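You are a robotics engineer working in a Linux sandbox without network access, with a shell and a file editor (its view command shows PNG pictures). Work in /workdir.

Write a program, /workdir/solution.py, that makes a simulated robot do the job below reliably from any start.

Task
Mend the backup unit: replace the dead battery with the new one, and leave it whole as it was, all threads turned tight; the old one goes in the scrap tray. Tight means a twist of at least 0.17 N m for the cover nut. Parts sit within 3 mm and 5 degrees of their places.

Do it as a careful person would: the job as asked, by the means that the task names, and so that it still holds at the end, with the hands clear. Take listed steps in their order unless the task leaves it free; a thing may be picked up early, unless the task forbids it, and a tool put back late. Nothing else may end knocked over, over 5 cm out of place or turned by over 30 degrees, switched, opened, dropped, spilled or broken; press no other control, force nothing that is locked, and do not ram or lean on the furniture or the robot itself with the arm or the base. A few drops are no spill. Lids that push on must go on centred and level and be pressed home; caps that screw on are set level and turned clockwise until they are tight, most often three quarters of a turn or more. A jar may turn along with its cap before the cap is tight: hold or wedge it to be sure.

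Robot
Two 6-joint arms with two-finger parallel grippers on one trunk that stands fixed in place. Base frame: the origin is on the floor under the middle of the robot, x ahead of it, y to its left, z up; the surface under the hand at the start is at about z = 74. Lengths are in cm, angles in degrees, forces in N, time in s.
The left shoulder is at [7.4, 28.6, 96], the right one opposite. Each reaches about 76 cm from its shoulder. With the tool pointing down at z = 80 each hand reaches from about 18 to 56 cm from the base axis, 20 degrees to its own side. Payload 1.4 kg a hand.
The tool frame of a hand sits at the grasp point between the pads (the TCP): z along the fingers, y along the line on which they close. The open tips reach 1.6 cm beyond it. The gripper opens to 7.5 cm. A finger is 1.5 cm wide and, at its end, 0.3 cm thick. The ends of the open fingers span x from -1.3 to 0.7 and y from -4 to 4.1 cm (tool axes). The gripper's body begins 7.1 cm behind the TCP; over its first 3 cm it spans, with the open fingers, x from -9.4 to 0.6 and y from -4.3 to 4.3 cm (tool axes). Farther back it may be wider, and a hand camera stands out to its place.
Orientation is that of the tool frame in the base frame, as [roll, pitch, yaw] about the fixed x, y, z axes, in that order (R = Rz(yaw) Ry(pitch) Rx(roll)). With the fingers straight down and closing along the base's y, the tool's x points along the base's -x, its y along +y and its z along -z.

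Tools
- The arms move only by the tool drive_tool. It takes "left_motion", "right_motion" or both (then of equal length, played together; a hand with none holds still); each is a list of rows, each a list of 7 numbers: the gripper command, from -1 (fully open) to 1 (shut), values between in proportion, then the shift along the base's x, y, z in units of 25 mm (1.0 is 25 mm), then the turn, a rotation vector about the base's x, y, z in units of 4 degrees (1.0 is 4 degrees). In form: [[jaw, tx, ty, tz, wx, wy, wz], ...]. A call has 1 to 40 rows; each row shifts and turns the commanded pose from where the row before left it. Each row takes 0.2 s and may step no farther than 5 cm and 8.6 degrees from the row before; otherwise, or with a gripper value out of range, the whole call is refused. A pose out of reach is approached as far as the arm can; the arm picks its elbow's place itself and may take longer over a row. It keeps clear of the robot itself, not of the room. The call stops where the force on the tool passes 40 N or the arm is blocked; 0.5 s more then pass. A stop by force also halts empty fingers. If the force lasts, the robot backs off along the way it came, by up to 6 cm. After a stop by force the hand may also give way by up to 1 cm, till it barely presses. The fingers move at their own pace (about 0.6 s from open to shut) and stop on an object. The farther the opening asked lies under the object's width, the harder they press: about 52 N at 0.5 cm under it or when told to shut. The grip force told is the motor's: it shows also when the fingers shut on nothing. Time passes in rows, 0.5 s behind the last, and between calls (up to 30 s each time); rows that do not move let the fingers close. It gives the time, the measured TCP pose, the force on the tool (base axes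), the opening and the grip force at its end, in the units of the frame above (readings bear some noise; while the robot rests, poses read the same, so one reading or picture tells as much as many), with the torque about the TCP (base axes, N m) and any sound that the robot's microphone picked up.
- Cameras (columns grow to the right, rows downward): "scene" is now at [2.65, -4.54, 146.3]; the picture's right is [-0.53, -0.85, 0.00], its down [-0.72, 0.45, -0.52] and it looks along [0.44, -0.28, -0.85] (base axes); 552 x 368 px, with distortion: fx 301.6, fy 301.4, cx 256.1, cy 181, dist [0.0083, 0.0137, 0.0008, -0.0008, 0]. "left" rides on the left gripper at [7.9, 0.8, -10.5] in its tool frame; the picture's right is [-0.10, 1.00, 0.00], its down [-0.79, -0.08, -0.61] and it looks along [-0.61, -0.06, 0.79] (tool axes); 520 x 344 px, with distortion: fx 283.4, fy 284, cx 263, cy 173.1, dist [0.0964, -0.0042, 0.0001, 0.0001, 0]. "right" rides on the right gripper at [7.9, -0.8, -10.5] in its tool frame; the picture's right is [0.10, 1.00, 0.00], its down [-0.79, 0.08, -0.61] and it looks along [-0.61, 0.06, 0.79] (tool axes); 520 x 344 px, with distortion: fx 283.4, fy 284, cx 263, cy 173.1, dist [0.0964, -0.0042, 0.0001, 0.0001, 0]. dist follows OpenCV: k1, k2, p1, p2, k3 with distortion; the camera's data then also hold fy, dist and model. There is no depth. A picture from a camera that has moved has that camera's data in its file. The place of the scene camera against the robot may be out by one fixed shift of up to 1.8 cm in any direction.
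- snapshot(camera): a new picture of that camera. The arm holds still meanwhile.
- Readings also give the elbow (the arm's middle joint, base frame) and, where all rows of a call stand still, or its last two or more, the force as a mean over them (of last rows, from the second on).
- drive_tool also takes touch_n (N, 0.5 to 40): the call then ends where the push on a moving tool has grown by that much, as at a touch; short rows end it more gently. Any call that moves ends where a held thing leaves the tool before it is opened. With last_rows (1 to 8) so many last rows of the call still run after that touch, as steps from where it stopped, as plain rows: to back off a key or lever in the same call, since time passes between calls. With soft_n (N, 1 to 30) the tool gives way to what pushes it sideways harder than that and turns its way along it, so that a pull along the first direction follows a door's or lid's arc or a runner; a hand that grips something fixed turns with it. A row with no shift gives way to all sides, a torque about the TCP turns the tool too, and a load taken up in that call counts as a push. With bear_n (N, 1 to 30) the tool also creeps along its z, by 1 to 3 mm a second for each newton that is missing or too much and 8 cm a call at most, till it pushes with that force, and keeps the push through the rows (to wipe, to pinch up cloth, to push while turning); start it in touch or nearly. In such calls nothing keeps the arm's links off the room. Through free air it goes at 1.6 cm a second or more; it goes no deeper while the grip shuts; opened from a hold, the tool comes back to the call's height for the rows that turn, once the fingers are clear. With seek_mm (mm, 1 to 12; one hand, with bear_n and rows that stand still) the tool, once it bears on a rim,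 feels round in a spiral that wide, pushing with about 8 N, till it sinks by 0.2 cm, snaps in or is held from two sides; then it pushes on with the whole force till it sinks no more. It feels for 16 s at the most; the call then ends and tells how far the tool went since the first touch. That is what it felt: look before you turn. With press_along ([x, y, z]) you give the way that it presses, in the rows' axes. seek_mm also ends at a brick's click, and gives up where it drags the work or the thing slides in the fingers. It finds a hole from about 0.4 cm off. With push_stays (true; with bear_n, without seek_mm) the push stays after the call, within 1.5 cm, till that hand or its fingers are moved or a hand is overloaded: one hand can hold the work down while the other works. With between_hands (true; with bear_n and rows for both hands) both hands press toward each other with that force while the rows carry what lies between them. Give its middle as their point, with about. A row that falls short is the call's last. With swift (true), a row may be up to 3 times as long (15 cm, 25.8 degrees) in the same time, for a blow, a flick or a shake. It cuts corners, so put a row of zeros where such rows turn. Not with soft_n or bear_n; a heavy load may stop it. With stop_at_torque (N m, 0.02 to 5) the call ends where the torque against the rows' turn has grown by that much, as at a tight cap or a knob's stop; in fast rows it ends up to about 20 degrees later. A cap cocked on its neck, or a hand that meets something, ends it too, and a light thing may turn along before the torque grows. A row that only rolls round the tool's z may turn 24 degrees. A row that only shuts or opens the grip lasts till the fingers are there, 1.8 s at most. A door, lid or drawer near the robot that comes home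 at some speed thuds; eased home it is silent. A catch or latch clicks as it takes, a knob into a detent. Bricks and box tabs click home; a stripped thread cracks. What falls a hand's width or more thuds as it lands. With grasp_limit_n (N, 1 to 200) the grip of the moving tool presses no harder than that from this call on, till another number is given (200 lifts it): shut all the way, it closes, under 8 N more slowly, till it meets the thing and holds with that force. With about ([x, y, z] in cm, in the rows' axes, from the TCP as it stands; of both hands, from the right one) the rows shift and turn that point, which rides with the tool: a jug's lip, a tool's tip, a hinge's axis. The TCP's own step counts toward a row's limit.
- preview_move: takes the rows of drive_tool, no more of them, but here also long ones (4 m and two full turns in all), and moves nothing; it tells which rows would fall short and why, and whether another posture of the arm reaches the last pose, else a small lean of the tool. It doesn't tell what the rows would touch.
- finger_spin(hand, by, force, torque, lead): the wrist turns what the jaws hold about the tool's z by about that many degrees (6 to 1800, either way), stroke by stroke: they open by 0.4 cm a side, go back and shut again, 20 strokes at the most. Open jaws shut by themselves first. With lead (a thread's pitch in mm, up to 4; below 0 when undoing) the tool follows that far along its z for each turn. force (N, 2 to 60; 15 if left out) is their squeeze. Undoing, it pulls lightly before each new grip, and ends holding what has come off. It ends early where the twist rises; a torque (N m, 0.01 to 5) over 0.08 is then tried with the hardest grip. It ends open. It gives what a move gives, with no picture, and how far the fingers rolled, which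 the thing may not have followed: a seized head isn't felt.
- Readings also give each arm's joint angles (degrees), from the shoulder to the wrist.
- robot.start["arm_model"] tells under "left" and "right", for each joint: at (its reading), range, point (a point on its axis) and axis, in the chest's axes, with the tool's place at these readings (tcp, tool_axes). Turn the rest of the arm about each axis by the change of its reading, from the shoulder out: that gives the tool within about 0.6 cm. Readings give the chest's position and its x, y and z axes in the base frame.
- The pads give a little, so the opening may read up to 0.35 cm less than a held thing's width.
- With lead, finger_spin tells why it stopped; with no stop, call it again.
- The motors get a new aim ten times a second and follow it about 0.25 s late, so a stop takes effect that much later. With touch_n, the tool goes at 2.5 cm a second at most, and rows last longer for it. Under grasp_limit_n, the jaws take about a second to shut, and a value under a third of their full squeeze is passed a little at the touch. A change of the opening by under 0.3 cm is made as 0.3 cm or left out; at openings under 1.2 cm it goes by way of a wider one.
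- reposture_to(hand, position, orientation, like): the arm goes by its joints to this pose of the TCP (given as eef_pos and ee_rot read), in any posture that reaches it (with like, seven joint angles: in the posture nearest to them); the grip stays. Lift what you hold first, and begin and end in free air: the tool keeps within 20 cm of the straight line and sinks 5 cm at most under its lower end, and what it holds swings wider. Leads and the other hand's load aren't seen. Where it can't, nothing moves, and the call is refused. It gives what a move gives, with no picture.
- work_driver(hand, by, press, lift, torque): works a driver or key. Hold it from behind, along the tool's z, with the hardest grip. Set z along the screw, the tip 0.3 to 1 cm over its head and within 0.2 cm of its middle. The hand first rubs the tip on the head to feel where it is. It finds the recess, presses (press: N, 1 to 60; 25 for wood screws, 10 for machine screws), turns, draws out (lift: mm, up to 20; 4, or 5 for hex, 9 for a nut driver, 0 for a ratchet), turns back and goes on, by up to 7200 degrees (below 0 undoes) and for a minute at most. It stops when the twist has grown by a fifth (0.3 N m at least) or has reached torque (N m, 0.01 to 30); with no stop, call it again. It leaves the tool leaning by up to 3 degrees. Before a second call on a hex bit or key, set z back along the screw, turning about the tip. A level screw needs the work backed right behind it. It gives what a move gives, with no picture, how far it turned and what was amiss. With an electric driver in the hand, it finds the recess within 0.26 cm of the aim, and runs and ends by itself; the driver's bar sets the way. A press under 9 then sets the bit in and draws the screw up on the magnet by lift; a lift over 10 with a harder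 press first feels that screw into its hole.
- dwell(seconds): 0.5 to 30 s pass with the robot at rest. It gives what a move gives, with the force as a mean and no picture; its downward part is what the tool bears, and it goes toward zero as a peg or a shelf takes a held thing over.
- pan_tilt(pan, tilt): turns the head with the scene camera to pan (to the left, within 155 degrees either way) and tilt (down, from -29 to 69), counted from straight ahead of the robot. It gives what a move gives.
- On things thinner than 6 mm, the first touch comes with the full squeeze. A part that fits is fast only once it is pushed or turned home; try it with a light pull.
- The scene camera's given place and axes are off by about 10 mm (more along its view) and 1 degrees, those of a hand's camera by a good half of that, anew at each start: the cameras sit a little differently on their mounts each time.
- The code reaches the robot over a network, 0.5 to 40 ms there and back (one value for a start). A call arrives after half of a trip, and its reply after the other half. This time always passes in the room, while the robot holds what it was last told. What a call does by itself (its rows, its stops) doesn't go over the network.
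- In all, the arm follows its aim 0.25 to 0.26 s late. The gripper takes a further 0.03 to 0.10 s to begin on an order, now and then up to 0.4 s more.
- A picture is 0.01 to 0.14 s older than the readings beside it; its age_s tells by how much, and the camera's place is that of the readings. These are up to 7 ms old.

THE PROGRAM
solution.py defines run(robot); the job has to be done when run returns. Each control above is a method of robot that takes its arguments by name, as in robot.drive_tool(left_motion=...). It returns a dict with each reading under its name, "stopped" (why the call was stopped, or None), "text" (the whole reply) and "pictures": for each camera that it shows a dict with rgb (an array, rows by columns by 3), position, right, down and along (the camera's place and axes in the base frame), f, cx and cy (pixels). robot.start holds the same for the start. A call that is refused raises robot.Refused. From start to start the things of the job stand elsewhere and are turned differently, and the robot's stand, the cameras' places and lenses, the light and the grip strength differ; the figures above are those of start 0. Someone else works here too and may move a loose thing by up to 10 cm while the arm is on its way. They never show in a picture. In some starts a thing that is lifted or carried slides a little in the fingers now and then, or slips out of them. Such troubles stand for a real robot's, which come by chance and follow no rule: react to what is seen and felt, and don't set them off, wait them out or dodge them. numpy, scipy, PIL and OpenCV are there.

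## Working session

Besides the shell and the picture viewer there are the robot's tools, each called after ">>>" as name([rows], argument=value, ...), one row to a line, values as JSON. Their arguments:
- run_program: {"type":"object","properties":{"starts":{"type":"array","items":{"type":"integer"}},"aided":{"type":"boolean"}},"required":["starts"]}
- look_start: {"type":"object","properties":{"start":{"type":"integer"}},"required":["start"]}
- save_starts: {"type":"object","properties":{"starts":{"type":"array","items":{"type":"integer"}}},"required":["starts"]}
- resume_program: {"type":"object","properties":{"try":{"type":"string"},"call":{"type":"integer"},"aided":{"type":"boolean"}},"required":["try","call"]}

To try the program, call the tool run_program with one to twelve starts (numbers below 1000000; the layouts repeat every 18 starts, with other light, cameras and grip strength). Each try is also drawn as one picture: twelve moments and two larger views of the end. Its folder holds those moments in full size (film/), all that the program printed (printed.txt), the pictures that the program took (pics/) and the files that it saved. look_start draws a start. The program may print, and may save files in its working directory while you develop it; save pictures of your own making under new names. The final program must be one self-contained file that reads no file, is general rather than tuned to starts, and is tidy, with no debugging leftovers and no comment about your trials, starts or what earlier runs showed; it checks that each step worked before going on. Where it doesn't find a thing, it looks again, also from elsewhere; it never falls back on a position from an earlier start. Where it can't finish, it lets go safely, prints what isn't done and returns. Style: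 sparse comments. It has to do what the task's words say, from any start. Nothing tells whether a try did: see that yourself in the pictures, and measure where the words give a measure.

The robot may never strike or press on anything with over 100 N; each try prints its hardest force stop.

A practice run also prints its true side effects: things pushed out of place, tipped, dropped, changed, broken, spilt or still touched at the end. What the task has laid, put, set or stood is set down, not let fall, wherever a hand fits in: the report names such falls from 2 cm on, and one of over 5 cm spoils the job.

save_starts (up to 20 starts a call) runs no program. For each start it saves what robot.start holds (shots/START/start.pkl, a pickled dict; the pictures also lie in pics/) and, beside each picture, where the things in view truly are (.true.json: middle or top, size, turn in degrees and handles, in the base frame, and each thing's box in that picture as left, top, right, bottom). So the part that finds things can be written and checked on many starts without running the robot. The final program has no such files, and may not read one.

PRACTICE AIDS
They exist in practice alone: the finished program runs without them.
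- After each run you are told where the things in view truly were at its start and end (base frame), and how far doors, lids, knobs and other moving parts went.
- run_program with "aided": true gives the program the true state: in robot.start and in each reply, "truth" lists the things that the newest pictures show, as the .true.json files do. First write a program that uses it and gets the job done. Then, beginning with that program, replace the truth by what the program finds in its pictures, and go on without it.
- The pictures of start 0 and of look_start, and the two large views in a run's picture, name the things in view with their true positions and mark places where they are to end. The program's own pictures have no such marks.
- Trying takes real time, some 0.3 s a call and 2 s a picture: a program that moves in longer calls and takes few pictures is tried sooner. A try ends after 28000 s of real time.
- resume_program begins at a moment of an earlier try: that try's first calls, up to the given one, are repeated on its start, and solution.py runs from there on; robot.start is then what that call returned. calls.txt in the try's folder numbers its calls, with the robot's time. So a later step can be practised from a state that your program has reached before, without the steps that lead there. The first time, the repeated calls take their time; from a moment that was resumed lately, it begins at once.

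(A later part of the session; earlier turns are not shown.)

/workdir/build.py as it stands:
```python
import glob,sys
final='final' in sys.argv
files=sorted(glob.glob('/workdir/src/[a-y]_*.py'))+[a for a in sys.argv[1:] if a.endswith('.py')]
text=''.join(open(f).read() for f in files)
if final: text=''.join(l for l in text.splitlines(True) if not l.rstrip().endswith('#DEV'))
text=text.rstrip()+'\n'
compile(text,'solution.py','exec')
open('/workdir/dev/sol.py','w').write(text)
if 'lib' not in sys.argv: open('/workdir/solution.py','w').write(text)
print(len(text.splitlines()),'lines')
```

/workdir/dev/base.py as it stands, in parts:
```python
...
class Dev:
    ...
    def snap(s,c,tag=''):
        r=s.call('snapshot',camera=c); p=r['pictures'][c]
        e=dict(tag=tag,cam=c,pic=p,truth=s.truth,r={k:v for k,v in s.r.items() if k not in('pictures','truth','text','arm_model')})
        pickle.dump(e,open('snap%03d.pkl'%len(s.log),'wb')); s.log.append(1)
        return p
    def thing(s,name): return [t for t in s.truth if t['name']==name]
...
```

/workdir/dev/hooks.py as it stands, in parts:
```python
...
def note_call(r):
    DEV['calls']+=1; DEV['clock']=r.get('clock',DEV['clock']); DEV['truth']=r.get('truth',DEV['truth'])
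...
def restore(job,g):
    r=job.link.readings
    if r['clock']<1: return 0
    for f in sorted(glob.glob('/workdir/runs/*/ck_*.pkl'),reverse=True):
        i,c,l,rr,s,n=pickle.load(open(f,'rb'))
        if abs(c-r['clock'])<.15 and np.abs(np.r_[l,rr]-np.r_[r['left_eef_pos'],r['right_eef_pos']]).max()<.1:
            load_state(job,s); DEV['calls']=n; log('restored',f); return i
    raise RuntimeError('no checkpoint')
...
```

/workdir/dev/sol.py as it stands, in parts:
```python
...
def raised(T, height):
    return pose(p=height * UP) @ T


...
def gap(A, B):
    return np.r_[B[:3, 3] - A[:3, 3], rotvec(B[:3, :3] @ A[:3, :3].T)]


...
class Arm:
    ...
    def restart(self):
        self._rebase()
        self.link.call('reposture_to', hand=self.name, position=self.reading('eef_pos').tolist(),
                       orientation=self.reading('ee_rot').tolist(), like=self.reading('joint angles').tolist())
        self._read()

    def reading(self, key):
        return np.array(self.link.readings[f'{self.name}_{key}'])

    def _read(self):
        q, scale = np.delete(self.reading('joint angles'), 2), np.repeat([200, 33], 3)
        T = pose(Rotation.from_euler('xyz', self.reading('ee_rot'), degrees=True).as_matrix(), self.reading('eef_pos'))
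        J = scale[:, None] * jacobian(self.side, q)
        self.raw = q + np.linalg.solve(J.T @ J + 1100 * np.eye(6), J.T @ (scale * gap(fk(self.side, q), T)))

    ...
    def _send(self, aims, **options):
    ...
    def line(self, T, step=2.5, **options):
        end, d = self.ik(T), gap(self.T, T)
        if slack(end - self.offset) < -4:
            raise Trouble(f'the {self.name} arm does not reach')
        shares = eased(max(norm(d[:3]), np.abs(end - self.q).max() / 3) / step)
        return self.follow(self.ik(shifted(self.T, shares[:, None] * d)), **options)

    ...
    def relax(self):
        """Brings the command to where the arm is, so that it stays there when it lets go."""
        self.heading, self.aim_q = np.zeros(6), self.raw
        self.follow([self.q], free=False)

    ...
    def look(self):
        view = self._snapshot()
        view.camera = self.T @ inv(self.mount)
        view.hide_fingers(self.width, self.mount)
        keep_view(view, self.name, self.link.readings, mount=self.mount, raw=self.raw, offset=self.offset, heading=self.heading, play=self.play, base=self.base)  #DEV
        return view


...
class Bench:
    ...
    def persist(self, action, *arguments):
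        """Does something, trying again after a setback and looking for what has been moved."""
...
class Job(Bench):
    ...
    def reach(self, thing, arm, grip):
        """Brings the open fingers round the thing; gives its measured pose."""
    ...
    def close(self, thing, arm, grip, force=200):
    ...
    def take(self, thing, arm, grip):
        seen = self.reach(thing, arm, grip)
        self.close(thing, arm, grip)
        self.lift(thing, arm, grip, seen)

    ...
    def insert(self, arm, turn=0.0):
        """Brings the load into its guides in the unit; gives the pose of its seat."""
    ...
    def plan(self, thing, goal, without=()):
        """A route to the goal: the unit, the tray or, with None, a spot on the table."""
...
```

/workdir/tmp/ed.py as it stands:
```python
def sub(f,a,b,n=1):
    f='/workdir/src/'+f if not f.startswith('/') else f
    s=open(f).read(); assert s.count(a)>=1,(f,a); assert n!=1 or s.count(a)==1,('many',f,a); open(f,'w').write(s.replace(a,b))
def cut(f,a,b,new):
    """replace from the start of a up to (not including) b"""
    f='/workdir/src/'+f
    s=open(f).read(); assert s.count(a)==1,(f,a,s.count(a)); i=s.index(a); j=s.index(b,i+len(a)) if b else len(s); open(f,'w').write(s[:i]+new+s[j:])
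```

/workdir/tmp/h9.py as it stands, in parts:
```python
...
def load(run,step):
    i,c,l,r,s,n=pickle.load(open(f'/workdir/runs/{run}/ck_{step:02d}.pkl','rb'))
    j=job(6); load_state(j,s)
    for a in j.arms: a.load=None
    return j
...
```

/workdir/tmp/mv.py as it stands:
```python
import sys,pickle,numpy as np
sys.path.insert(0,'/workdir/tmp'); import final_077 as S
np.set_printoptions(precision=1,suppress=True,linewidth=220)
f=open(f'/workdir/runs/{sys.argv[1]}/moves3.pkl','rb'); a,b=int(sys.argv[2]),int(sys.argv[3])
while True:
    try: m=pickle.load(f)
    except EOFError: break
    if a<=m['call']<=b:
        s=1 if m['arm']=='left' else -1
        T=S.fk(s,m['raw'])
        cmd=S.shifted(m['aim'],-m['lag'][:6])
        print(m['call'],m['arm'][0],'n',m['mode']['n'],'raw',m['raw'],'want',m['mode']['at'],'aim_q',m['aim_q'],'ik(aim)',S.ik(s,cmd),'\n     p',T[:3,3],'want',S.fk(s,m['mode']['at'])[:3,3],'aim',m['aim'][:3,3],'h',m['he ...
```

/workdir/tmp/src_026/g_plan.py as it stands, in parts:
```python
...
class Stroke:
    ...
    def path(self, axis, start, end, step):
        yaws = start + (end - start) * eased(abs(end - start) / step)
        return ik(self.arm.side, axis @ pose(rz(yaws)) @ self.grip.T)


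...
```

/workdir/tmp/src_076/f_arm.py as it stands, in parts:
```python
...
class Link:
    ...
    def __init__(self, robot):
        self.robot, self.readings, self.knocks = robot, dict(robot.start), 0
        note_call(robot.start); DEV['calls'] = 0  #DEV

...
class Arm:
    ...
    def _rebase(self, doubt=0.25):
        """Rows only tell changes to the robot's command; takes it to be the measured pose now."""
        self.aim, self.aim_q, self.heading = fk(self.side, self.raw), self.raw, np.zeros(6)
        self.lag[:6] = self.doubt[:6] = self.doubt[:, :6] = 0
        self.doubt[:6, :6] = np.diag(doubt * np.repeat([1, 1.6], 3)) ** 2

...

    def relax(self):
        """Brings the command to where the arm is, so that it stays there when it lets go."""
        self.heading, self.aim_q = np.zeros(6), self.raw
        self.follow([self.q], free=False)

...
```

```bash
cd /workdir && grep -n "DEV" src/f_arm.py | sed -n 1,3p | cut -c1-200; sed -n 18,30p src/f_arm.py; grep -h "contact bridge" runs/088_start612/log.txt runs/088_start618/log.txt| grep -v "route\|see \|gauge" | cut -c1-150; grep -ih "sound\|click\|thud" runs/088_start6*/log.txt | cut -d' ' -f3- | sort | uniq -c | head; python - <<'E'
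import glob,pickle
for d in ('088_start612','088_start618'):
    s=[]
    for f in sorted(glob.glob(f'/workdir/runs/{d}/snap*.pkl')):
        k=pickle.load(open(f,'rb'))
        z=[t['centre'][2] for t in k['truth'] if t['name']=='contact bridge']
        if z: s.append((int(k['r']['clock']),z[0]))
    print(s)
print([x for x in k['r']])
E
```

```text
15:        note_call(robot.start); DEV['calls'] = 0  #DEV
23:        note_call(reply)  #DEV
96:            keep('moves3', dict(call=DEV['calls'], arm=self.name, raw=self.raw, aim=self.aim, aim_q=self.aim_q, heading=self.heading, weight=self.weight, mode=DEV.get('mode'), F=self.reading('conta
        try:
            reply = getattr(self.robot, name)(**arguments)
        except self.robot.Refused as refusal:
            raise Trouble(f'{name} was refused ({refusal})') from refusal
        self.readings.update(reply)
        note_call(reply)  #DEV
        knocked = 'passed its limit' in (reply.get('stopped') or '')
        self.knocks = self.knocks + 1 if knocked else max(self.knocks - 0.1, 0)
        if knocked and self.knocks > 6:
            raise Stuck('an arm keeps meeting something')
        return reply


299 519 === STEP 6 take off the contact bridge cpu 38
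305 534 reach contact bridge [ 0.08 -0.03 -0.03  0.06 -0.3   0.13]
307 537 lift contact bridge [-0.04 -0.06  0.04  0.03  0.04 -0.09] [-5.9 -3.3 -3.9]
312 546 put contact bridge 0.20 [-0.31  0.08 -0.01  0.02  0.57  0.2 ] [-4.6 -0.3 10.8]
359 611 === STEP 9 fit the contact bridge cpu 47
363 620 reach contact bridge [-0.02  0.06 -0.03 -0.04  0.29  0.19]
365 623 lift contact bridge [-0.01 -0.   -0.01  0.08  0.    0.06] [ 1.2 -0.6 -4.2]
374 635 above contact bridge 0 (0, 0) [-0.06 -0.12  1.18 -0.4   0.35 -0.14]
377 638 press contact bridge 3 [ 0.04 -0.03  0.17  0.09 -0.2   0.02] [-6.6 -1.9  4.7]
378 640 press contact bridge 6 [ 0.07 -0.05  0.06 -0.08 -0.04  0.01] [2.3 1.8 6.9]
379 641 press contact bridge 11 [-0.02 -0.09 -0.07 -0.08 -0.1  -0.01] [5.9 3.2 9.1]
383 644 seat contact bridge 0.86 [-0.05  0.02  0.19  1.39  0.52  0.28]
276 520 === STEP 6 take off the contact bridge cpu 39
284 531 reach contact bridge [-0.17  0.04 -0.03  0.29  0.2   0.27]
286 534 lift contact bridge [-0.03 -0.03 -0.13  0.05 -0.03 -0.19] [-1.1  0.1 -3.2]
291 543 put contact bridge 0.20 [-0.03  0.05  0.15  0.1  -0.06  0.09] [-2.3  0.   7.3]
356 640 === STEP 9 fit the contact bridge cpu 52
361 649 reach contact bridge [ 0.08  0.12 -0.    0.09 -0.01  0.09]
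363 653 lift contact bridge [-0.02  0.07 -0.01  0.16  0.21 -0.02] [-1.8 -0.6 -4.9]
369 662 above contact bridge 0 (0, 0) [-0.01  0.02  1.21 -0.24 -0.09 -0.31]
372 665 press contact bridge 3 [ 0.06 -0.    0.16 -0.17  0.02  0.02] [ 5.9 -0.3  1.7]
373 666 press contact bridge 6 [-0.06 -0.   -0.01 -0.17 -0.02  0.07] [13.7 -0.7  5. ]
374 668 press contact bridge 11 [-0.03 -0.   -0.07 -0.13  0.24  0.08] [ 1.2  0.4 12.7]
378 671 seat contact bridge 0.91 [-0.   -0.02  0.15  0.9   0.08  0.54]
[(502, 80.2), (508, 80.2), (511, 80.2), (519, 80.2), (530, 80.2), (537, 84.6), (541, 79.1), (549, 75.0), (556, 75.0), (562, 75.0), (569, 75.0), (571, 75.0), (578, 75.0), (582, 75.0), (589, 75.0), (595, 75.0), (597, 75.0), (610, 75.0), (617, 75.0), (623, 78.9), (627, 84.2), (630, 81.6), (644, 80.3), (654, 80.3), (664, 80.3), (667, 80.3), (670, 80.3), (685, 80.3), (695, 80.3), (699, 80.3), (704, 80.3), (708, 80.3), (710, 80.3), (723, 80.3), (729, 80.3), (736, 80.3), (741, 80.3), (743, 80.3), (972, 80.3), (977, 80.3), (985, 80.3), (989, 80.3), (991, 80.3), (1151, 80.3)]
[(501, 80.2), (508, 80.2), (525, 80.2), (534, 84.3), (538, 78.8), (546, 75.0), (553, 75.0), (596, 75.0), (603, 75.0), (613, 75.0), (618, 75.0), (625, 75.0), (627, 75.0), (640, 75.0), (646, 75.0), (652, 79.0), (657, 84.3), (659, 81.6), (671, 80.3), (676, 80.3), (683, 80.3), (687, 80.3), (690, 80.3), (703, 80.3), (706, 80.3), (710, 80.3), (716, 80.3), (720, 80.3), (723, 80.3), (735, 80.3), (740, 80.3), (747, 80.3), (750, 80.3), (752, 80.3), (964, 80.3), (968, 80.3), (974, 80.3), (979, 80.3), (981, 80.3), (1133, 80.3)]
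['stopped', 'clock', 'left_eef_pos', 'left_ee_rot', 'left_contact_force', 'left_torque', 'left_width', 'left_grip_force', 'left_joint angles', 'left_elbow', 'right_eef_pos', 'right_ee_rot', 'right_contact_force', 'right_torque', 'right_width', 'right_grip_force', 'right_joint angles', 'right_elbow', 'chest position', 'chest axes', 'head pan, tilt', 'taken', 'left_mean force', 'right_mean force', "left joints allow a turn about the tool's z of", "right joints allow a turn about the tool's z of", 'heard', 'stopped in row 4 (left hand)', 'stopped in row 14 (left hand)']
```

```bash
cd /workdir && python - <<'E'
import glob,pickle
for d in ('088_start612','088_start618','088_start619'):
    s=[];h=[]
    for f in sorted(glob.glob(f'/workdir/runs/{d}/snap*.pkl')):
        k=pickle.load(open(f,'rb'))
        for t in k['truth']:
            if t['name'] in('contact bridge','new battery','dead battery','clamp bar') and t['centre'][2]>77.3 :
                e=(t['name'][:7],t['centre'][2],t['size'][2],t['tilt'],tuple(t['foot_top_z']))
                if e not in [x[1] for x in s] and t['centre'][2]<81.3 and t['tilt']<2: s.append((int(k['r']['clock']),e))
        x=k['r'].get('heard')
        if x and (not h or h[-1][1]!=x): h.append((int(k['r']['clock']),x))
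    print(d,*[x for x in s if x[1][0] in('contact',) and x[1][1]>80 or x[1][1]==77.6],sep='\n   '); print(h)
E
grep -n "def make_bridge" -A16 src/d_parts.py
```

```text
088_start612
   (502, ('contact', 80.2, 4.0, 0, (78.2, 82.2)))
   (502, ('dead ba', 77.6, 5.6, 0, (74.8, 80.4)))
   (610, ('new bat', 77.6, 5.6, 0, (74.8, 80.4)))
   (644, ('contact', 80.3, 4.0, 0, (78.3, 82.3)))
[(537, 'pop')]
088_start618
   (501, ('contact', 80.2, 4.0, 0, (78.2, 82.2)))
   (501, ('dead ba', 77.6, 5.6, 0, (74.8, 80.4)))
   (640, ('new bat', 77.6, 5.6, 0, (74.8, 80.4)))
   (671, ('contact', 80.3, 4.0, 0, (78.3, 82.3)))
[(534, 'pop')]
088_start619
   (541, ('contact', 80.2, 4.0, 0, (78.2, 82.2)))
   (541, ('dead ba', 77.6, 5.6, 0, (74.8, 80.4)))
   (665, ('new bat', 77.6, 5.6, 0, (74.8, 80.4)))
   (701, ('contact', 80.3, 4.0, 0, (78.3, 82.3)))
[(574, 'pop')]
145:def make_bridge():
146-    leans = range(-24, 57, 8)
147-    grips = [Grip((0, 0, 3.6), yaw, lean, 3.55, cost) for yaw, cost in ((90, 0), (270, 3)) for lean in leans]
148-    return Thing('contact bridge', BRIDGE, 0.3, (0, 2.6, 4.2), grips, lift=4, entry=0.8,
149-                 rest=pose(rx(32), (0, 0, 0.05)))
150-
151-
152-def make_battery(name, shape):
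153-    grips = [Grip((x, 0, z), yaw, lean, width, abs(x) / 2, roll=roll)
154-             for roll, z, width in ((0, 4.4, 4.3), (-90, 3.7, 5.3), (90, 3.7, 5.3), (180, 4.4, 4.3))
155-             for x in (-3, -1.5, 0, 1.5, 3) for yaw in (0, 180) for lean in (-8, 0, 10, 20, 30, 40, 48, 55, 60)]
156-    grips += [Grip((x, -skew / 90, 4.2 - abs(skew) / 60), yaw, lean, 4.3, abs(x) / 2 + 7 + abs(skew) / 6, skew)
157-              for x in (-3, 0, 3) for yaw in (0, 180) for lean in (0, 15, 30, 40) for skew in (-24, -12, 12, 24)]
158-    return Thing(name, shape, 5.5, (0, -2.2, 0.8), grips, lift=6, entry=2.1)
159-
160-
```

```bash
cd /workdir && sed -n '/^def run/,$p' src/i_job.py; grep -rlE "heard|click|pop" tmp/*.py dev/*.py runs/0[0-3]*/printed.txt 2>/dev/null | head -20; grep -rhE "heard|click| pop" runs/0[0-3]*/printed.txt runs/0[0-3]*/log.txt 2>/dev/null | cut -c1-160 | head -20
```

```text
def run(robot):
    job = Job(robot)
    steps = job.steps()
    first = restore(job, globals())  #DEV
    for i, (_, *step) in enumerate(steps):
        if i < first: continue  #DEV
        checkpoint(job, i, _)  #DEV
        try:
            job.persist(*step)
        except Exception as trouble:
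            import traceback; traceback.print_exc()  #DEV
            job.stand_down()
            print(f'Stopped: {trouble}. Not done: ' + '; '.join(name for name, *_ in steps[i:]) + '.')
            return
    print('The battery is replaced and the unit is closed.')
dev/hooks.py
```

```bash
cd /workdir && cat > tmp/z_bridge.py <<'E'


def run(robot):
    job = Job(robot)
    restore(job, globals())
    plain = job.link.call

    def call(name, **k):
        r = plain(name, **k)
        if r.get('heard'):
            print('   HEARD', r['heard'], DEV['calls'], r.get('right_contact_force'), r.get('left_contact_force'))
        return r
    job.link.call = call
    bridge = job.bridge

    def z(arm):
        arm.look()
        return [(t['centre'][2], t['tilt']) for t in DEV['truth'] if t['name'] == 'contact bridge']

    def regrip():
        leg = job.plan(bridge, None)[0]
        seen = job.reach(bridge, leg.arm, leg.grip)
        job.close(bridge, leg.arm, leg.grip)
        return leg.arm, leg.grip, seen @ leg.grip.T

    def pull(arm, T):
        for p in (1.5, 3, 5, 7, 10, 14, 20):
            arm.line(raised(T, 0.3), step=0.3, push=-p)
            print('  pull', p, 'dz %.2f' % (arm.T[2, 3] - T[2, 3]), arm.reading('contact_force'), z(arm))
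            if arm.T[2, 3] > T[2, 3] + 0.6:
                break

    job.persist(job.move, bridge, job.case)
    print('fitted as usual')
    arm, grip, T = regrip()
    print('regripped', z(arm))
    for p in (6, 11, 15, 20, 25, 30):
        arm.line(T, push=p)
        print('  push', p, 'dz %.2f' % (arm.T[2, 3] - T[2, 3]), arm.reading('contact_force'), z(arm))
    arm.relax()
    pull(arm, T)
E
python build.py tmp/z_bridge.py; grep "STEP 9" runs/088_start6*/log.txt | cut -c1-60
```

```text
2207 lines
runs/088_start612/log.txt:359 611 === STEP 9 fit the contact
runs/088_start615/log.txt:364 663 === STEP 9 fit the contact
runs/088_start617/log.txt:320 604 === STEP 9 fit the contact
runs/088_start618/log.txt:356 640 === STEP 9 fit the contact
runs/088_start619/log.txt:358 666 === STEP 9 fit the contact
runs/088_start620/log.txt:353 628 === STEP 9 fit the contact
runs/088_start622/log.txt:353 676 === STEP 9 fit the contact
runs/088_start625/log.txt:332 594 === STEP 9 fit the contact
runs/088_start626/log.txt:392 646 === STEP 9 fit the contact
runs/088_start627/log.txt:308 599 === STEP 9 fit the contact
runs/088_start629/log.txt:342 634 === STEP 9 fit the contact
runs/088_start637/log.txt:339 594 === STEP 9 fit the contact
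```

>>> resume_program(try="088_start612", call=359, aided=true)

```text
start 612: the program ran to its end; ended at 662 s after 45 calls; force stops 0; side effects: ups bridge is still touched; picture: runs/089_start612/film.png
truly, at the start (base frame, cm): backup unit case middle [49.4, -6.7, 78.9], turned -157.0 degrees; new battery middle [31.5, -49.3, 76.8], turned 148.0 degrees; backup unit cover middle [49.4, -6.7, 81.5], turned -157.0 degrees; cover nut middle [54.8, -1.0, 83.6], turned -157.0 degrees; cover nut middle [41.6, -6.6, 83.6], turned -157.0 degrees; scrap tray middle [14.4, -50.8, 75.7], turned -140.0 degrees; backup unit leaflet middle [47.0, -58.8, 87.3], turned -135.0 degrees
truly, at the end (base frame, cm): backup unit case middle [49.4, -6.7, 78.9], turned -157.0 degrees; new battery middle [48.5, -4.8, 77.6], turned -157.0 degrees; clamp bar middle [54.0, 7.9, 75.2], turned -164.0 degrees; backup unit cover middle [54.0, -25.4, 77.5], turned -165.0 degrees; contact bridge middle [50.1, -7.6, 81.5], turned -157.0 degrees; cover nut middle [33.9, -16.6, 74.8], turned -65.0 degrees; cover nut middle [33.0, -25.3, 74.8], turned -6.0 degrees; dead battery middle [14.2, -50.4, 77.2], turned 130.0 degrees; screen cloth middle [80.2, 12.1, 74.3], its own corners [[65.9, 11.1, 74.3], [80.6, -2.0, 74.3], [93.9, 12.8, 74.3], [79.1, 25.9, 74.3]], 100% lying open; screwdriver middle [95.4, -8.1, 75.1], turned 135.0 degrees
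fitted as usual
regripped [(80.3, 0)]
  push 6 dz -0.37 [5.6 4.7 2.6] [(80.3, 0)]
  push 11 dz -0.42 [1.5 1.7 4.8] [(80.3, 0)]
  push 15 dz -0.52 [0.2 1.5 8.9] [(80.3, 0)]
  push 20 dz -0.62 [-0.6  0.4 12.5] [(80.3, 0)]
  push 25 dz -0.72 [ 2.6  2.5 17.4] [(80.3, 0)]
  push 30 dz -0.77 [-3.9 -0.6 17.9] [(80.3, 0)]
  pull 1.5 dz 0.77 [-2.2 -0.6 -3. ] [(81.5, 1)]
```

```bash
cd /workdir && sed -n '/^BRIDGE/,/^[A-Z]* = /p' src/d_parts.py | head -20; sed -n '/^CASE/,/^[A-Z]* = /p' src/d_parts.py | head -30; ls tmp/*.png | head -40; python - <<'E'
import cv2,glob
# sharpest close view of the leaflet among the hand pictures
im=cv2.imread('runs/084_start511/pics/344_right.png'); print(im.shape)
E
ls runs | head -12
```

```text
CASE, COVER, NUT, BAR, BRIDGE = case_shape(), cover_shape(), nut_shape(), bar_shape(), bridge_shape()
DEAD, NEW, TRAY = battery_shape(dead=True), battery_shape(dead=False), tray_shape()
SHELL = Shape(step=0.4).box((-10, 10), (-6.5, 6.5), (0.5, 4), GREY).plus(COVER, (0, 0, 4))
tmp/a.png
tmp/b.png
tmp/m0.png
tmp/m1.png
(344, 520, 3)
002_start1
003_start0
004_start4
005_start4
006_start0
006_start1
006_start10
006_start11
006_start14
006_start15
006_start17
006_start2
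```

```bash
cd /workdir && cat > tmp/z_bridge.py <<'E'


def run(robot):
    job = Job(robot)
    restore(job, globals())
    plain = job.link.call

    def call(name, **k):
        r = plain(name, **k)
        if r.get('heard') or r.get('stopped'):
            print('   HEARD', r.get('heard'), r.get('stopped'), DEV['calls'])
        return r
    job.link.call = call
    bridge = job.bridge

    def z(arm):
        arm.look()
        return [(t['centre'][2], t['tilt']) for t in DEV['truth'] if t['name'] == 'contact bridge']

    def regrip():
        leg = job.plan(bridge, None)[0]
        print('grip', leg.arm.name, leg.grip.lean)
        seen = job.reach(bridge, leg.arm, leg.grip)
        job.close(bridge, leg.arm, leg.grip)
        return leg.arm, leg.grip, seen @ leg.grip.T

    def pull(arm, T):
        for p in (1.5, 3, 5, 7, 10, 14, 20):
            arm.line(raised(T, 0.3), step=0.3, push=-p)
            print('  pull', p, 'dz %.2f' % (arm.T[2, 3] - T[2, 3]), arm.reading('contact_force'), z(arm))
            if arm.T[2, 3] > T[2, 3] + 0.6:
                break

    job.persist(job.move, bridge, job.case)
    arm, grip, T = regrip()
    print('regripped', z(arm), arm.q)
    arm.line(T, push=3)
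    for p in (10, 15, 20, 25, 30):
        r = job.link.call('drive_tool', **{arm.name + '_motion': [[1, 0, 0, 0, 0, 0, 0]] * 15}, bear_n=p, press_along=[0, 0, -1])
        arm._read()
        print('  bear', p, gap(T, arm.T), arm.reading('contact_force'), z(arm))
        if p == 10: print(r['text'][-400:])
    arm.restart()
    pull(arm, T)
E
python build.py tmp/z_bridge.py
```

```text
2210 lines
```

>>> resume_program(try="088_start612", call=359, aided=true)

```text
start 612: the program ran to its end; ended at 683 s after 57 calls; force stops 0; side effects: ups bridge is still touched; picture: runs/090_start612/film.png
truly, at the start (base frame, cm): backup unit case middle [49.4, -6.7, 78.9], turned -157.0 degrees; new battery middle [31.5, -49.3, 76.8], turned 148.0 degrees; backup unit cover middle [49.4, -6.7, 81.5], turned -157.0 degrees; cover nut middle [54.8, -1.0, 83.6], turned -157.0 degrees; cover nut middle [41.6, -6.6, 83.6], turned -157.0 degrees; scrap tray middle [14.4, -50.8, 75.7], turned -140.0 degrees; backup unit leaflet middle [47.0, -58.8, 87.3], turned -135.0 degrees
truly, at the end (base frame, cm): backup unit case middle [49.5, -6.9, 79.1], turned -157.0 degrees; new battery middle [48.6, -5.0, 77.7], turned -157.0 degrees; clamp bar middle [54.0, 7.9, 75.2], turned -164.0 degrees; backup unit cover middle [54.0, -25.4, 77.5], turned -165.0 degrees; contact bridge middle [49.8, -7.8, 80.4], turned -157.0 degrees; cover nut middle [33.9, -16.6, 74.8], turned -65.0 degrees; cover nut middle [33.0, -25.3, 74.8], turned -6.0 degrees; dead battery middle [14.2, -50.4, 77.2], turned 130.0 degrees
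grip right 8
regripped [(80.3, 0)] [23.23 56.29 59.01 65.43 97.83 90.53]
  bear 10 [-0.02 -0.02 -0.69 -0.11 -0.55 -0.06] [ 4.3  2.2 10.5] [(80.3, 1)]
ean force: [6.29, 3.52, 8.7]
right_torque: [-0.36, 0.25, -0.08]
right_width: 3.5
right_grip_force: 52.0
right_joint angles: [23.0, 55.2, 0.0, 60.9, 61.9, 98.4, 93.2]
right_elbow: [27.8, -20.69, 111.11]
right joints allow a turn about the tool's z of: [20.0, -90.0]
chest position: [-0.02, 0.0, 96.0]
chest axes: [[1.0, 0.0, 0.0002], [0.0, 1.0, 0.0], [-0.0002, 0.0, 1.0]]
head pan, tilt: [-74.5, 55.1]
   HEARD snap None 394
  bear 15 [-0.06 -0.02 -0.93  0.19 -0.45  0.14] [ 5.   2.7 15.6] [(80.2, 1)]
  bear 20 [-0.07 -0.02 -1.03  0.33 -0.54  0.2 ] [ 1.4  1.7 20.3] [(80.2, 1)]
  bear 25 [-0.05  0.02 -1.14  0.43 -0.55  0.15] [-2.3 -0.2 25.1] [(80.2, 1)]
  bear 30 [-0.07  0.02 -1.38  0.56 -0.33  0.1 ] [-8.2 -4.1 30.2] [(80.2, 1)]
  pull 1.5 dz -0.53 [-16.1  -7.9  -4.5] [(80.2, 0)]
  pull 3 dz -0.48 [ -5.7  -3.  -10.1] [(80.2, 0)]
  pull 5 dz -0.39 [ 4.9  1.3 -8.2] [(80.2, 0)]
  pull 7 dz -0.38 [ -1.7  -1.7 -12.7] [(80.2, 0)]
  pull 10 dz -0.25 [  3.8   0.8 -14.6] [(80.2, 0)]
  pull 14 dz -0.14 [ 10.8   5.2 -17.5] [(80.3, 0)]
  pull 20 dz 0.04 [  7.    4.1 -20.6] [(80.4, 1)]
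```

```bash
cd /workdir && grep -h "route contact bridge" runs/088_*/log.txt runs/076_*/log.txt runs/069_*/log.txt | awk '{print $6,$8,$9,$10}' | grep -v NONE | awk '{print $1,$2,$3}' | sort | uniq -c | sort -rn | head -20; cat > tmp/z_bridge.py <<'E'


def run(robot):
    job = Job(robot)
    restore(job, globals())
    plain = job.link.call

    def call(name, **k):
        r = plain(name, **k)
        if r.get('heard') or r.get('stopped'):
            print('   HEARD', r.get('heard'), r.get('stopped'), DEV['calls'])
        return r
    job.link.call = call
    bridge = job.bridge

    def z(arm):
        arm.look()
        return [(t['centre'], t['tilt']) for t in DEV['truth'] if t['name'] in ('contact bridge', 'backup unit case')]

    def show(name):
        print(name, gap(T, arm.T), arm.reading('contact_force'), arm.reading('torque'), 'clock', DEV['clock'])

    leg = job.plan(bridge, job.case)[0]
    arm = leg.arm
    job.take(bridge, arm, leg.grip)
    T = job.insert(arm) @ arm.hold.T
    arm.line(raised(T, 0.2), step=0.4, push=1)
    for p in (3, 6):
        arm.line(T, push=p)
        show(p)
    for p in (13, 15, 17):
        r = job.link.call('drive_tool', **{arm.name + '_motion': [[1, 0, 0, 0, 0, 0, 0]] * 8}, bear_n=p, press_along=[0, 0, -1])
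        arm._read()
        show('bear %d' % p)
        if p == 13: print([l for l in r['text'].splitlines() if not l.startswith(('left_', 'right_', 'chest', 'head'))])
        if r.get('heard'): break
    arm._send([arm.aim] * 3)
    show('still')
    arm.relax()
    show('relaxed')
    arm.grip(arm.hold.opening)
    show('open')
    arm.line(raised(T, 4), step=1, free=False)
    show('up 4')
    print(z(arm))
E
python build.py tmp/z_bridge.py
```

```text
     36 l yaw90 lean16/0
     20 l yaw90 lean8/0
     12 l yaw90 lean24/0
      4 r yaw90 lean8/0
2211 lines
```

>>> resume_program(try="088_start612", call=359, aided=true)

```text
start 612: the program ran to its end; ended at 654 s after 28 calls; force stops 0; side effects: none; picture: runs/091_start612/film.png
truly, at the start (base frame, cm): backup unit case middle [49.4, -6.7, 78.9], turned -157.0 degrees; new battery middle [31.5, -49.3, 76.8], turned 148.0 degrees; backup unit cover middle [49.4, -6.7, 81.5], turned -157.0 degrees; cover nut middle [54.8, -1.0, 83.6], turned -157.0 degrees; cover nut middle [41.6, -6.6, 83.6], turned -157.0 degrees; scrap tray middle [14.4, -50.8, 75.7], turned -140.0 degrees; backup unit leaflet middle [47.0, -58.8, 87.3], turned -135.0 degrees
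truly, at the end (base frame, cm): backup unit case middle [49.4, -6.7, 78.9], turned -157.0 degrees; new battery middle [48.5, -4.7, 77.6], turned -157.0 degrees; clamp bar middle [54.0, 7.9, 75.2], turned -164.0 degrees; backup unit cover middle [54.0, -25.4, 77.5], turned -165.0 degrees; contact bridge middle [49.8, -7.6, 80.2], turned -157.0 degrees; cover nut middle [33.9, -16.6, 74.8], turned -65.0 degrees; cover nut middle [33.0, -25.3, 74.8], turned -6.0 degrees; dead battery middle [14.2, -50.4, 77.2], turned 130.0 degrees
3 [ 0.    0.04  0.11 -0.12 -0.1  -0.1 ] [ 0.  -1.1  5.5] [-0.11  0.03 -0.03] clock 641.9
6 [-0.   -0.02  0.02 -0.34 -0.1   0.04] [-2.9 -0.7  7.6] [-0.18  0.03 -0.04] clock 643.0
bear 13 [ 0.04 -0.02 -0.09 -0.28 -0.12 -0.02] [ 0.4  2.1 13.7] [-0.36  0.2  -0.08] clock 645.1
['clock: 645.1', "right joints allow a turn about the tool's z of: [20.0, -90.0]"]
bear 15 [ 0.06  0.01 -0.14 -0.21 -0.16 -0.02] [ 1.3  2.  16.1] [-0.32  0.15 -0.08] clock 647.3
   HEARD snap None 382
bear 17 [ 0.04 -0.02 -0.26  0.11 -0.16  0.17] [-3.5 -1.  17.2] [-0.36 -0.16 -0.15] clock 649.4
still [ 0.04 -0.02 -0.26  0.17 -0.14  0.16] [-2.3 -0.8 16.9] [-0.25  0.03 -0.15] clock 650.5
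relaxed [ 0.01 -0.03 -0.21  0.41 -0.73  0.16] [ 8.   4.2 10.8] [-0.81  1.19 -0.06] clock 651.3
open [ 0.06 -0.02 -1.99  0.37 -0.62  0.16] [-1.9  0.6  2.4] [-0.03  0.11 -0.06] clock 652.2
up 4 [ 0.06 -0.06  1.13  0.07 -0.3   0.01] [ 0.  -0.4 -2.1] [ 0.06 -0.05  0.05] clock 654.4
[([49.4, -6.7, 78.9], 0), ([49.8, -7.6, 80.2], 0)]
```

```bash
cd /workdir && cat tmp/ed.py; grep -n "def fit" -A26 src/i_job.py | cut -c1-200; python - <<'E'
import sys; sys.path.insert(0,'tmp')
from ed import sub
sub('f_arm.py',"self.robot, self.readings, self.knocks = robot, dict(robot.start), 0","self.robot, self.readings, self.knocks, self.heard = robot, dict(robot.start), 0, ''")
sub('f_arm.py',"""        note_call(reply)  #DEV
""","""        self.heard += str(reply.get('heard') or '')
        note_call(reply)  #DEV
        if reply.get('heard'): log('HEARD', reply['heard'])  #DEV
""")
sub('f_arm.py',"""    def relax(self):""","""    def bear(self, force):
        \"\"\"Lets the robot itself press the tool straight down that hard.\"\"\"
        self._send([self.aim] * 12, bear_n=force, press_along=[0, 0, -1])
        self._rebase(1)
        log('bear', force, self.T[:3, 3], self.reading('contact_force'), self.reading('torque'))  #DEV

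    def relax(self):""")
E
```

```text
def sub(f,a,b,n=1):
    f='/workdir/src/'+f if not f.startswith('/') else f
    s=open(f).read(); assert s.count(a)>=1,(f,a); assert n!=1 or s.count(a)==1,('many',f,a); open(f,'w').write(s.replace(a,b))
def cut(f,a,b,new):
    """replace from the start of a up to (not including) b"""
    f='/workdir/src/'+f
    s=open(f).read(); assert s.count(a)==1,(f,a,s.count(a)); i=s.index(a); j=s.index(b,i+len(a)) if b else len(s); open(f,'w').write(s[:i]+new+s[j:])
178:    def fit(self, arm):
179-        thing = arm.load
180-        T = self.insert(arm) @ arm.hold.T
181-        arm.line(raised(T, 0.2), step=0.4, push=1)
182-        for push in (3, 6, 11) if thing is self.bridge else (3, 6):
183-            arm.line(T, push=push + thing.weight / 2)
184-            log('press', thing.name, push, gap(T, arm.T), arm.reading('contact_force'))  #DEV
185-        self.check_load(arm)
186-        if arm.T[2, 3] > T[2, 3] + 0.35:
187-            arm.line(raised(T, thing.lift), step=1, free=False)
188-            raise Trouble(f'the {thing.name} does not go home')
189-        self.let_go(arm, HOVER)
190-        thing.inside = True
191-        self.note(self.case, self.case.T)
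192-        self.check_seat(thing, arm)
193-
194-    def check_seat(self, thing, arm):
195-        """Raises unless the part, just let go, is seen to sit in its place."""
196-        for T in [None, *self.viewpoints(arm, thing.T[:3, 3], 10, 2)]:
197-            if T is not None:
198-                self.try_swing(arm, T)
199-            view, seat = arm.look(), self.case.T @ thing.seat
200-            with contextlib.suppress(Elsewhere):
201-                seat = self.see(self.case, view) @ thing.seat
202-            match = view.track(thing.shape, seat, (0.3, 0.3, 0.3, 2, 2, 2), self.placed(thing))
203-            log('seat', thing.name, match.fit, untwist(inv(seat) @ match.T))  #DEV
204-            keep_track(view, self, 'seat', thing, seat, (0.3, 0.3, 0.3, 2, 2, 2), self.placed(thing), seat, match)  #DEV
```

```bash
cd /workdir && python - <<'E'
import sys; sys.path.insert(0,'tmp')
from ed import sub
sub('i_job.py',"""        T = self.insert(arm) @ arm.hold.T
        arm.line(raised(T, 0.2), step=0.4, push=1)
""","""        T = self.insert(arm) @ arm.hold.T
        self.link.heard = ''
        arm.line(raised(T, 0.2), step=0.4, push=1)
""")
sub('i_job.py',"""        if arm.T[2, 3] > T[2, 3] + 0.35:
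            arm.line(raised(T, thing.lift), step=1, free=False)
""","""        if arm.T[2, 3] > T[2, 3] + 0.35 or (thing is self.bridge and not self.snaps(arm)):
            arm.line(raised(T, thing.lift), step=1, free=False)
""")
sub('i_job.py',"""    def fit(self, arm):
""","""    def snaps(self, arm):
        \"\"\"Presses a push fit ever harder, then eases off; tells whether it was heard to snap home.\"\"\"
        for force in (18, 24, 30):
            if 'snap' not in self.link.heard:
                arm.bear(force)
        arm.bear(2)
        return 'snap' in self.link.heard

    def fit(self, arm):
""")
E
cat > tmp/z_bridge.py <<'E'


def run(robot):
    job = Job(robot)
    restore(job, globals())
    for part in (job.bridge, job.bar):
        job.persist(job.move, part, job.case)
    print([(t['name'], t['centre'], t['tilt']) for t in DEV['truth'] if t['name'] in ('contact bridge', 'backup unit case')])
E
python build.py tmp/z_bridge.py
```

```text
2191 lines
```

>>> resume_program(try="088_start612", call=359, aided=true)

```text
start 612: the program ran to its end; ended at 747 s after 87 calls; force stops 0; side effects: none; picture: runs/092_start612/film.png
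truly, at the start (base frame, cm): backup unit case middle [49.4, -6.7, 78.9], turned -157.0 degrees; new battery middle [31.5, -49.3, 76.8], turned 148.0 degrees; backup unit cover middle [49.4, -6.7, 81.5], turned -157.0 degrees; cover nut middle [54.8, -1.0, 83.6], turned -157.0 degrees; cover nut middle [41.6, -6.6, 83.6], turned -157.0 degrees; scrap tray middle [14.4, -50.8, 75.7], turned -140.0 degrees; backup unit leaflet middle [47.0, -58.8, 87.3], turned -135.0 degrees
truly, at the end (base frame, cm): backup unit case middle [49.3, -6.9, 78.9], turned -158.0 degrees; new battery middle [48.4, -4.9, 77.6], turned -158.0 degrees; clamp bar middle [48.0, -4.0, 81.2], turned -158.0 degrees; backup unit cover middle [54.0, -25.4, 77.5], turned -165.0 degrees; contact bridge middle [49.6, -7.8, 80.3], turned -159.0 degrees; cover nut middle [33.9, -16.6, 74.8], turned -65.0 degrees; cover nut middle [33.0, -25.3, 74.8], turned -6.0 degrees; dead battery middle [14.2, -50.4, 77.2], turned 130.0 degrees; screen cloth middle [80.2, 12.1, 74.3], its own corners [[65.9, 11.1, 74.3], [80.6, -2.0, 74.3], [93.9, 12.8, 74.3], [79.1, 25.9, 74.3]], 100% lying open
[('backup unit case', [49.3, -6.9, 78.9], 0), ('contact bridge', [49.6, -7.8, 80.3], 0)]
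```

```bash
cd /workdir && d=$(ls -d runs/09*_start612 | tail -1); grep -v " snap [0-9]\|route" $d/log.txt | sed -n '/press contact/,/reach clamp/p' | cut -c1-150; python tmp/mv.py ${d#runs/} 380 388 | grep "^  " | cut -c1-200
```

```text
378 640 press contact bridge 3 [-0.01 -0.01  0.18 -0.   -0.07 -0.01] [-5.9 -2.9  4. ]
379 641 press contact bridge 6 [-0.03 -0.01  0.05 -0.59 -0.2   0.21] [-5.4 -3.   6.8]
380 642 press contact bridge 11 [-0.06 -0.02 -0.04 -0.64 -0.09  0.21] [-3.7 -0.3 11.6]
381 645 bear 18 [50.35 -8.92 81.63] [-2.3 -0.1 17.5] [-0.31  0.1  -0.02]
382 648 HEARD snap
382 648 bear 24 [50.33 -8.91 81.44] [-3.7 -0.8 23.4] [-0.35  0.15 -0.09]
383 651 bear 2 [50.25 -8.95 81.73] [-5.3 -1.   8.8] [-0.08 -0.42 -0.02]
387 654 see backup unit 0.40 fit 0.64 556 like 0.71 [-0.18 -0.06  0.14 -0.25  0.2   0.07] err [-0.28  0.19  0.19  0.08]
387 654 seat contact bridge 0.88 [ 0.    0.04  0.06  0.93 -0.1  -0.  ]
389 660 HEARD pop
389 660 travel right 3 0 [-55.  -5.  92.  75.  90.   0.] miss [-0.29 -1.71  7.17 -4.94  6.38 -0.65]
390 665 travel left 0 1 [ 20.  54.  68.  38.  64. -49.] miss [ 0.01 -0.06 -0.08 -0.29 -0.04 -0.18]
391 665 see clamp bar 0.40 fit 0.55 250 like 0.76 [ 0.    0.17 -0.03 -0.18  0.23  0.07] err [ 0.01  0.54 -0.04 -0.57]
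391 665 see clamp bar 1.50 fit 0.56 250 like 0.77 [-0.1   0.14 -0.01  0.48 -0.65  1.55] err [-0.11  0.49 -0.02  0.91]
396 670 reach clamp bar [ 0.15 -0.02  0.13 -0.38 -0.27 -0.12]
     p [50.7 -9.  81.8] want [50.7 -8.9 82. ] aim [ 49.1 -10.6  77.7] h [-1.  1. -1. -1. -1.  1.] F [-3.7 -0.3 11.6] lag [-0.2 -0.4  0.1  0.  -0.3 -0. ]
     p [50.8 -9.  81.7] want [50.7 -8.9 82. ] aim [ 49.1 -10.6  77.7] h [-1.  1. -1. -1. -1.  1.] F [-2.3 -0.1 17.5] lag [-0.2 -0.4  0.1  0.  -0.3 -0. ]
     p [50.7 -9.  81.5] want [50.7 -8.9 82. ] aim [50.8 -9.  81.7] h [0. 0. 0. 0. 0. 0.] F [-3.7 -0.8 23.4] lag [0. 0. 0. 0. 0. 0.]
     p [50.7 -9.1 81.8] want [50.7 -8.9 82. ] aim [50.7 -9.  81.5] h [0. 0. 0. 0. 0. 0.] F [-5.3 -1.   8.8] lag [0. 0. 0. 0. 0. 0.]
     p [50.7 -9.1 81.8] want [50.6 -9.  81.8] aim [50.7 -9.1 81.8] h [0. 0. 0. 0. 0. 0.] F [-5.1 -1.6  8.4] lag [0. 0. 0. 0. 0. 0.]
     p [49.8 -9.5 80.1] want [50.6 -9.  81.8] aim [50.7 -9.1 81.8] h [0. 0. 0. 0. 0. 0.] F [-3.9 -1.6  3.1] lag [0. 0. 0. 0. 0. 0.]
     p [49.6 -9.6 81. ] want [49.7 -9.4 84.1] aim [49.9 -9.4 85.3] h [ 0. -1. -1.  1.  0.  0.] F [-0.9  0.3 -4. ] lag [0. 0. 0. 0. 0. 0.]
     p [ 21.   52.1 105.6] want [ 21.4  52.3 105.6] aim [ 20.8  52.2 105.8] h [-1. -1.  1.  1.  1.  1.] F [0.3 0.1 0.2] lag [-0.   0.1  0.1  0.1 -0.  -0. ]
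```

```bash
cd /workdir && grep -h "press contact bridge 6" runs/088_*/log.txt runs/076_*/log.txt runs/069_*/log.txt | python -c "
import sys,re,numpy as np
print(np.sort([float(re.findall(r'\[([^\]]*)\]',l)[0].split()[2]) for l in sys.stdin]))"; python - <<'E'
import sys; sys.path.insert(0,'tmp')
from ed import sub,cut
cut('f_arm.py',"    def bear(self, force):","    def relax(self):",'''    def snap_home(self):
        """Presses a push fit straight down, ever harder; tells whether it was heard to snap."""
        for force in (18, 24, 30):
            if 'snap' not in self.link.heard:
                self._send([self.aim] * 12, bear_n=force, press_along=[0, 0, -1])
                log('bear', force, self.T[:3, 3], self.reading('contact_force'), self.reading('torque'))  #DEV
        self.restart()
        log('eased', self.T[:3, 3], self.reading('contact_force'), self.reading('torque'))  #DEV
        return 'snap' in self.link.heard

''')
cut('i_job.py',"    def snaps(self, arm):","    def fit(self, arm):","")
sub('i_job.py',"not self.snaps(arm)","not arm.snap_home()")
sub('i_job.py',"for push in (3, 6, 11) if thing is self.bridge else (3, 6):","for push in (3, 6):")
E
python build.py tmp/z_bridge.py
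```

```text
[-0.05 -0.03 -0.01 -0.01  0.    0.01  0.01  0.02  0.02  0.02  0.02  0.03
  0.04  0.04  0.05  0.05  0.05  0.06  0.06  0.06  0.06  0.06  0.07  0.07
  0.07  0.08  0.09  0.09  0.1   0.11  0.11  0.12  0.12  0.12  0.12  0.25]
2187 lines
```

>>> resume_program(try="088_start612", call=359, aided=true)

```text
start 612: the program ran to its end; ended at 686 s after 51 calls; force stops 0; side effects: none; picture: runs/093_start612/film.png
truly, at the start (base frame, cm): backup unit case middle [49.4, -6.7, 78.9], turned -157.0 degrees; new battery middle [31.5, -49.3, 76.8], turned 148.0 degrees; backup unit cover middle [49.4, -6.7, 81.5], turned -157.0 degrees; cover nut middle [54.8, -1.0, 83.6], turned -157.0 degrees; cover nut middle [41.6, -6.6, 83.6], turned -157.0 degrees; scrap tray middle [14.4, -50.8, 75.7], turned -140.0 degrees; backup unit leaflet middle [47.0, -58.8, 87.3], turned -135.0 degrees
truly, at the end (base frame, cm): backup unit case middle [49.4, -6.7, 78.9], turned -157.0 degrees; new battery middle [48.5, -4.7, 77.6], turned -157.0 degrees; clamp bar middle [48.1, -3.8, 81.2], turned -157.0 degrees; backup unit cover middle [54.0, -25.4, 77.5], turned -165.0 degrees; contact bridge middle [49.8, -7.6, 80.2], turned -157.0 degrees; cover nut middle [33.9, -16.6, 74.8], turned -65.0 degrees; cover nut middle [33.0, -25.3, 74.8], turned -6.0 degrees; dead battery middle [14.2, -50.4, 77.2], turned 130.0 degrees; scrap tray middle [14.4, -50.8, 75.7], turned -140.0 degrees; backup unit leaflet middle [47.0, -58.8, 87.3], turned -135.0 degrees; folded orange t-shirt middle [-5.0, -69.6, 76.9], turned -134.0 degrees; folded orange t-shirt middle [-4.2, -71.3, 74.9], turned -136.0 degrees
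[('backup unit case', [49.4, -6.7, 78.9], 0), ('contact bridge', [49.8, -7.6, 80.2], 0)]
```

```bash
cd /workdir && d=$(ls -d runs/09*_start612 | tail -1); grep -v " snap [0-9]\|route" $d/log.txt | sed -n '/press contact/,/reach clamp/p' | cut -c1-150; grep HEARD $d/log.txt; python tmp/mv.py ${d#runs/} 379 388 | grep "^  " | cut -c1-200
```

```text
377 638 press contact bridge 3 [ 0.03 -0.03  0.13 -0.04 -0.12  0.09] [-2.7 -1.4  4.8]
378 640 press contact bridge 6 [ 0.01 -0.04  0.04 -0.05 -0.11  0.09] [-1.5 -1.9  8. ]
379 642 HEARD snap
379 642 bear 18 [50.35 -8.98 81.59] [ 1.6  0.4 18. ] [-0.53  0.17 -0.1 ]
380 643 eased [50.33 -8.92 81.93] [0.8 0.7 0.9] [-0.22  0.02 -0.02]
384 647 see backup unit 0.40 fit 0.74 665 like 0.75 [-0.05  0.06  0.04 -0.12 -0.03 -0.05] err [-0.18  0.32  0.09 -0.  ]
384 647 seat contact bridge 0.85 [-0.04  0.05  0.07  1.17  0.53  0.37]
386 653 travel right 1 0 [-55.  -5.  92.  75.  90.   0.] miss [-0.01  0.03 -0.05  0.09 -0.16 -0.05]
387 657 travel left 0 1 [ 20.  54.  68.  38.  64. -49.] miss [ 0.31 -0.12  0.32 -0.15  0.25  0.31]
388 657 see clamp bar 0.40 fit 0.55 249 like 0.77 [-0.02  0.07  0.03 -0.27  0.14 -0.03] err [-0.02  0.44  0.02 -0.67]
388 657 see clamp bar 1.50 fit 0.55 249 like 0.76 [-0.    0.07  0.02 -0.53  0.21 -0.21] err [-0.    0.45  0.01 -0.84]
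393 663 reach clamp bar [ 0.1  -0.07  0.17  0.39 -0.57  0.02]
379 642 HEARD snap
     p [50.7 -8.9 81.6] want [50.7 -9.  82. ] aim [49.2 -9.7 79. ] h [ 1.  1.  1. -1. -1.  1.] F [ 1.6  0.4 18. ] lag [-0.1 -0.4  0.1  0.1 -0.4  0. ]
     p [50.6 -8.9 82. ] want [50.7 -8.9 82. ] aim [50.6 -8.8 82. ] h [0. 0. 0. 0. 0. 0.] F [-1.7  0.   1.2] lag [0. 0. 0. 0. 0. 0.]
     p [50.6 -8.8 82. ] want [50.7 -8.9 82. ] aim [50.6 -8.8 82. ] h [0. 0. 0. 0. 0. 0.] F [ 0.  -0.9  0.5] lag [0. 0. 0. 0. 0. 0.]
     p [50.5 -8.9 85.8] want [50.6 -8.9 86. ] aim [50.8 -8.8 87.2] h [ 0. -1. -1.  1.  0.  0.] F [ 0.2  0.4 -1.1] lag [0. 0. 0. 0. 0. 0.]
     p [ 21.   52.1 105.5] want [ 21.4  52.3 105.6] aim [ 20.8  52.2 105.8] h [-1. -1.  1.  1.  1.  1.] F [ 0.4  0.7 -0.1] lag [-0.   0.1  0.1  0.1 -0.  -0. ]
     p [ 21.8 -52.6 105.7] want [ 21.8 -52.7 105.7] aim [ 21.5 -52.3 105.9] h [-1. -1.  1.  1. -1. -1.] F [ 3.6 -3.1  2.1] lag [ 0.  -0.   0.2  0.1 -0.2  0. ]
     p [54.   7.1 80.4] want [54.2  7.4 80.5] aim [54.2  7.  80. ] h [ 1.  1. -1. -1. -1. -1.] F [-5.9  2.5  0.5] lag [-0.   0.1  0.1  0.1 -0.  -0. ]
```

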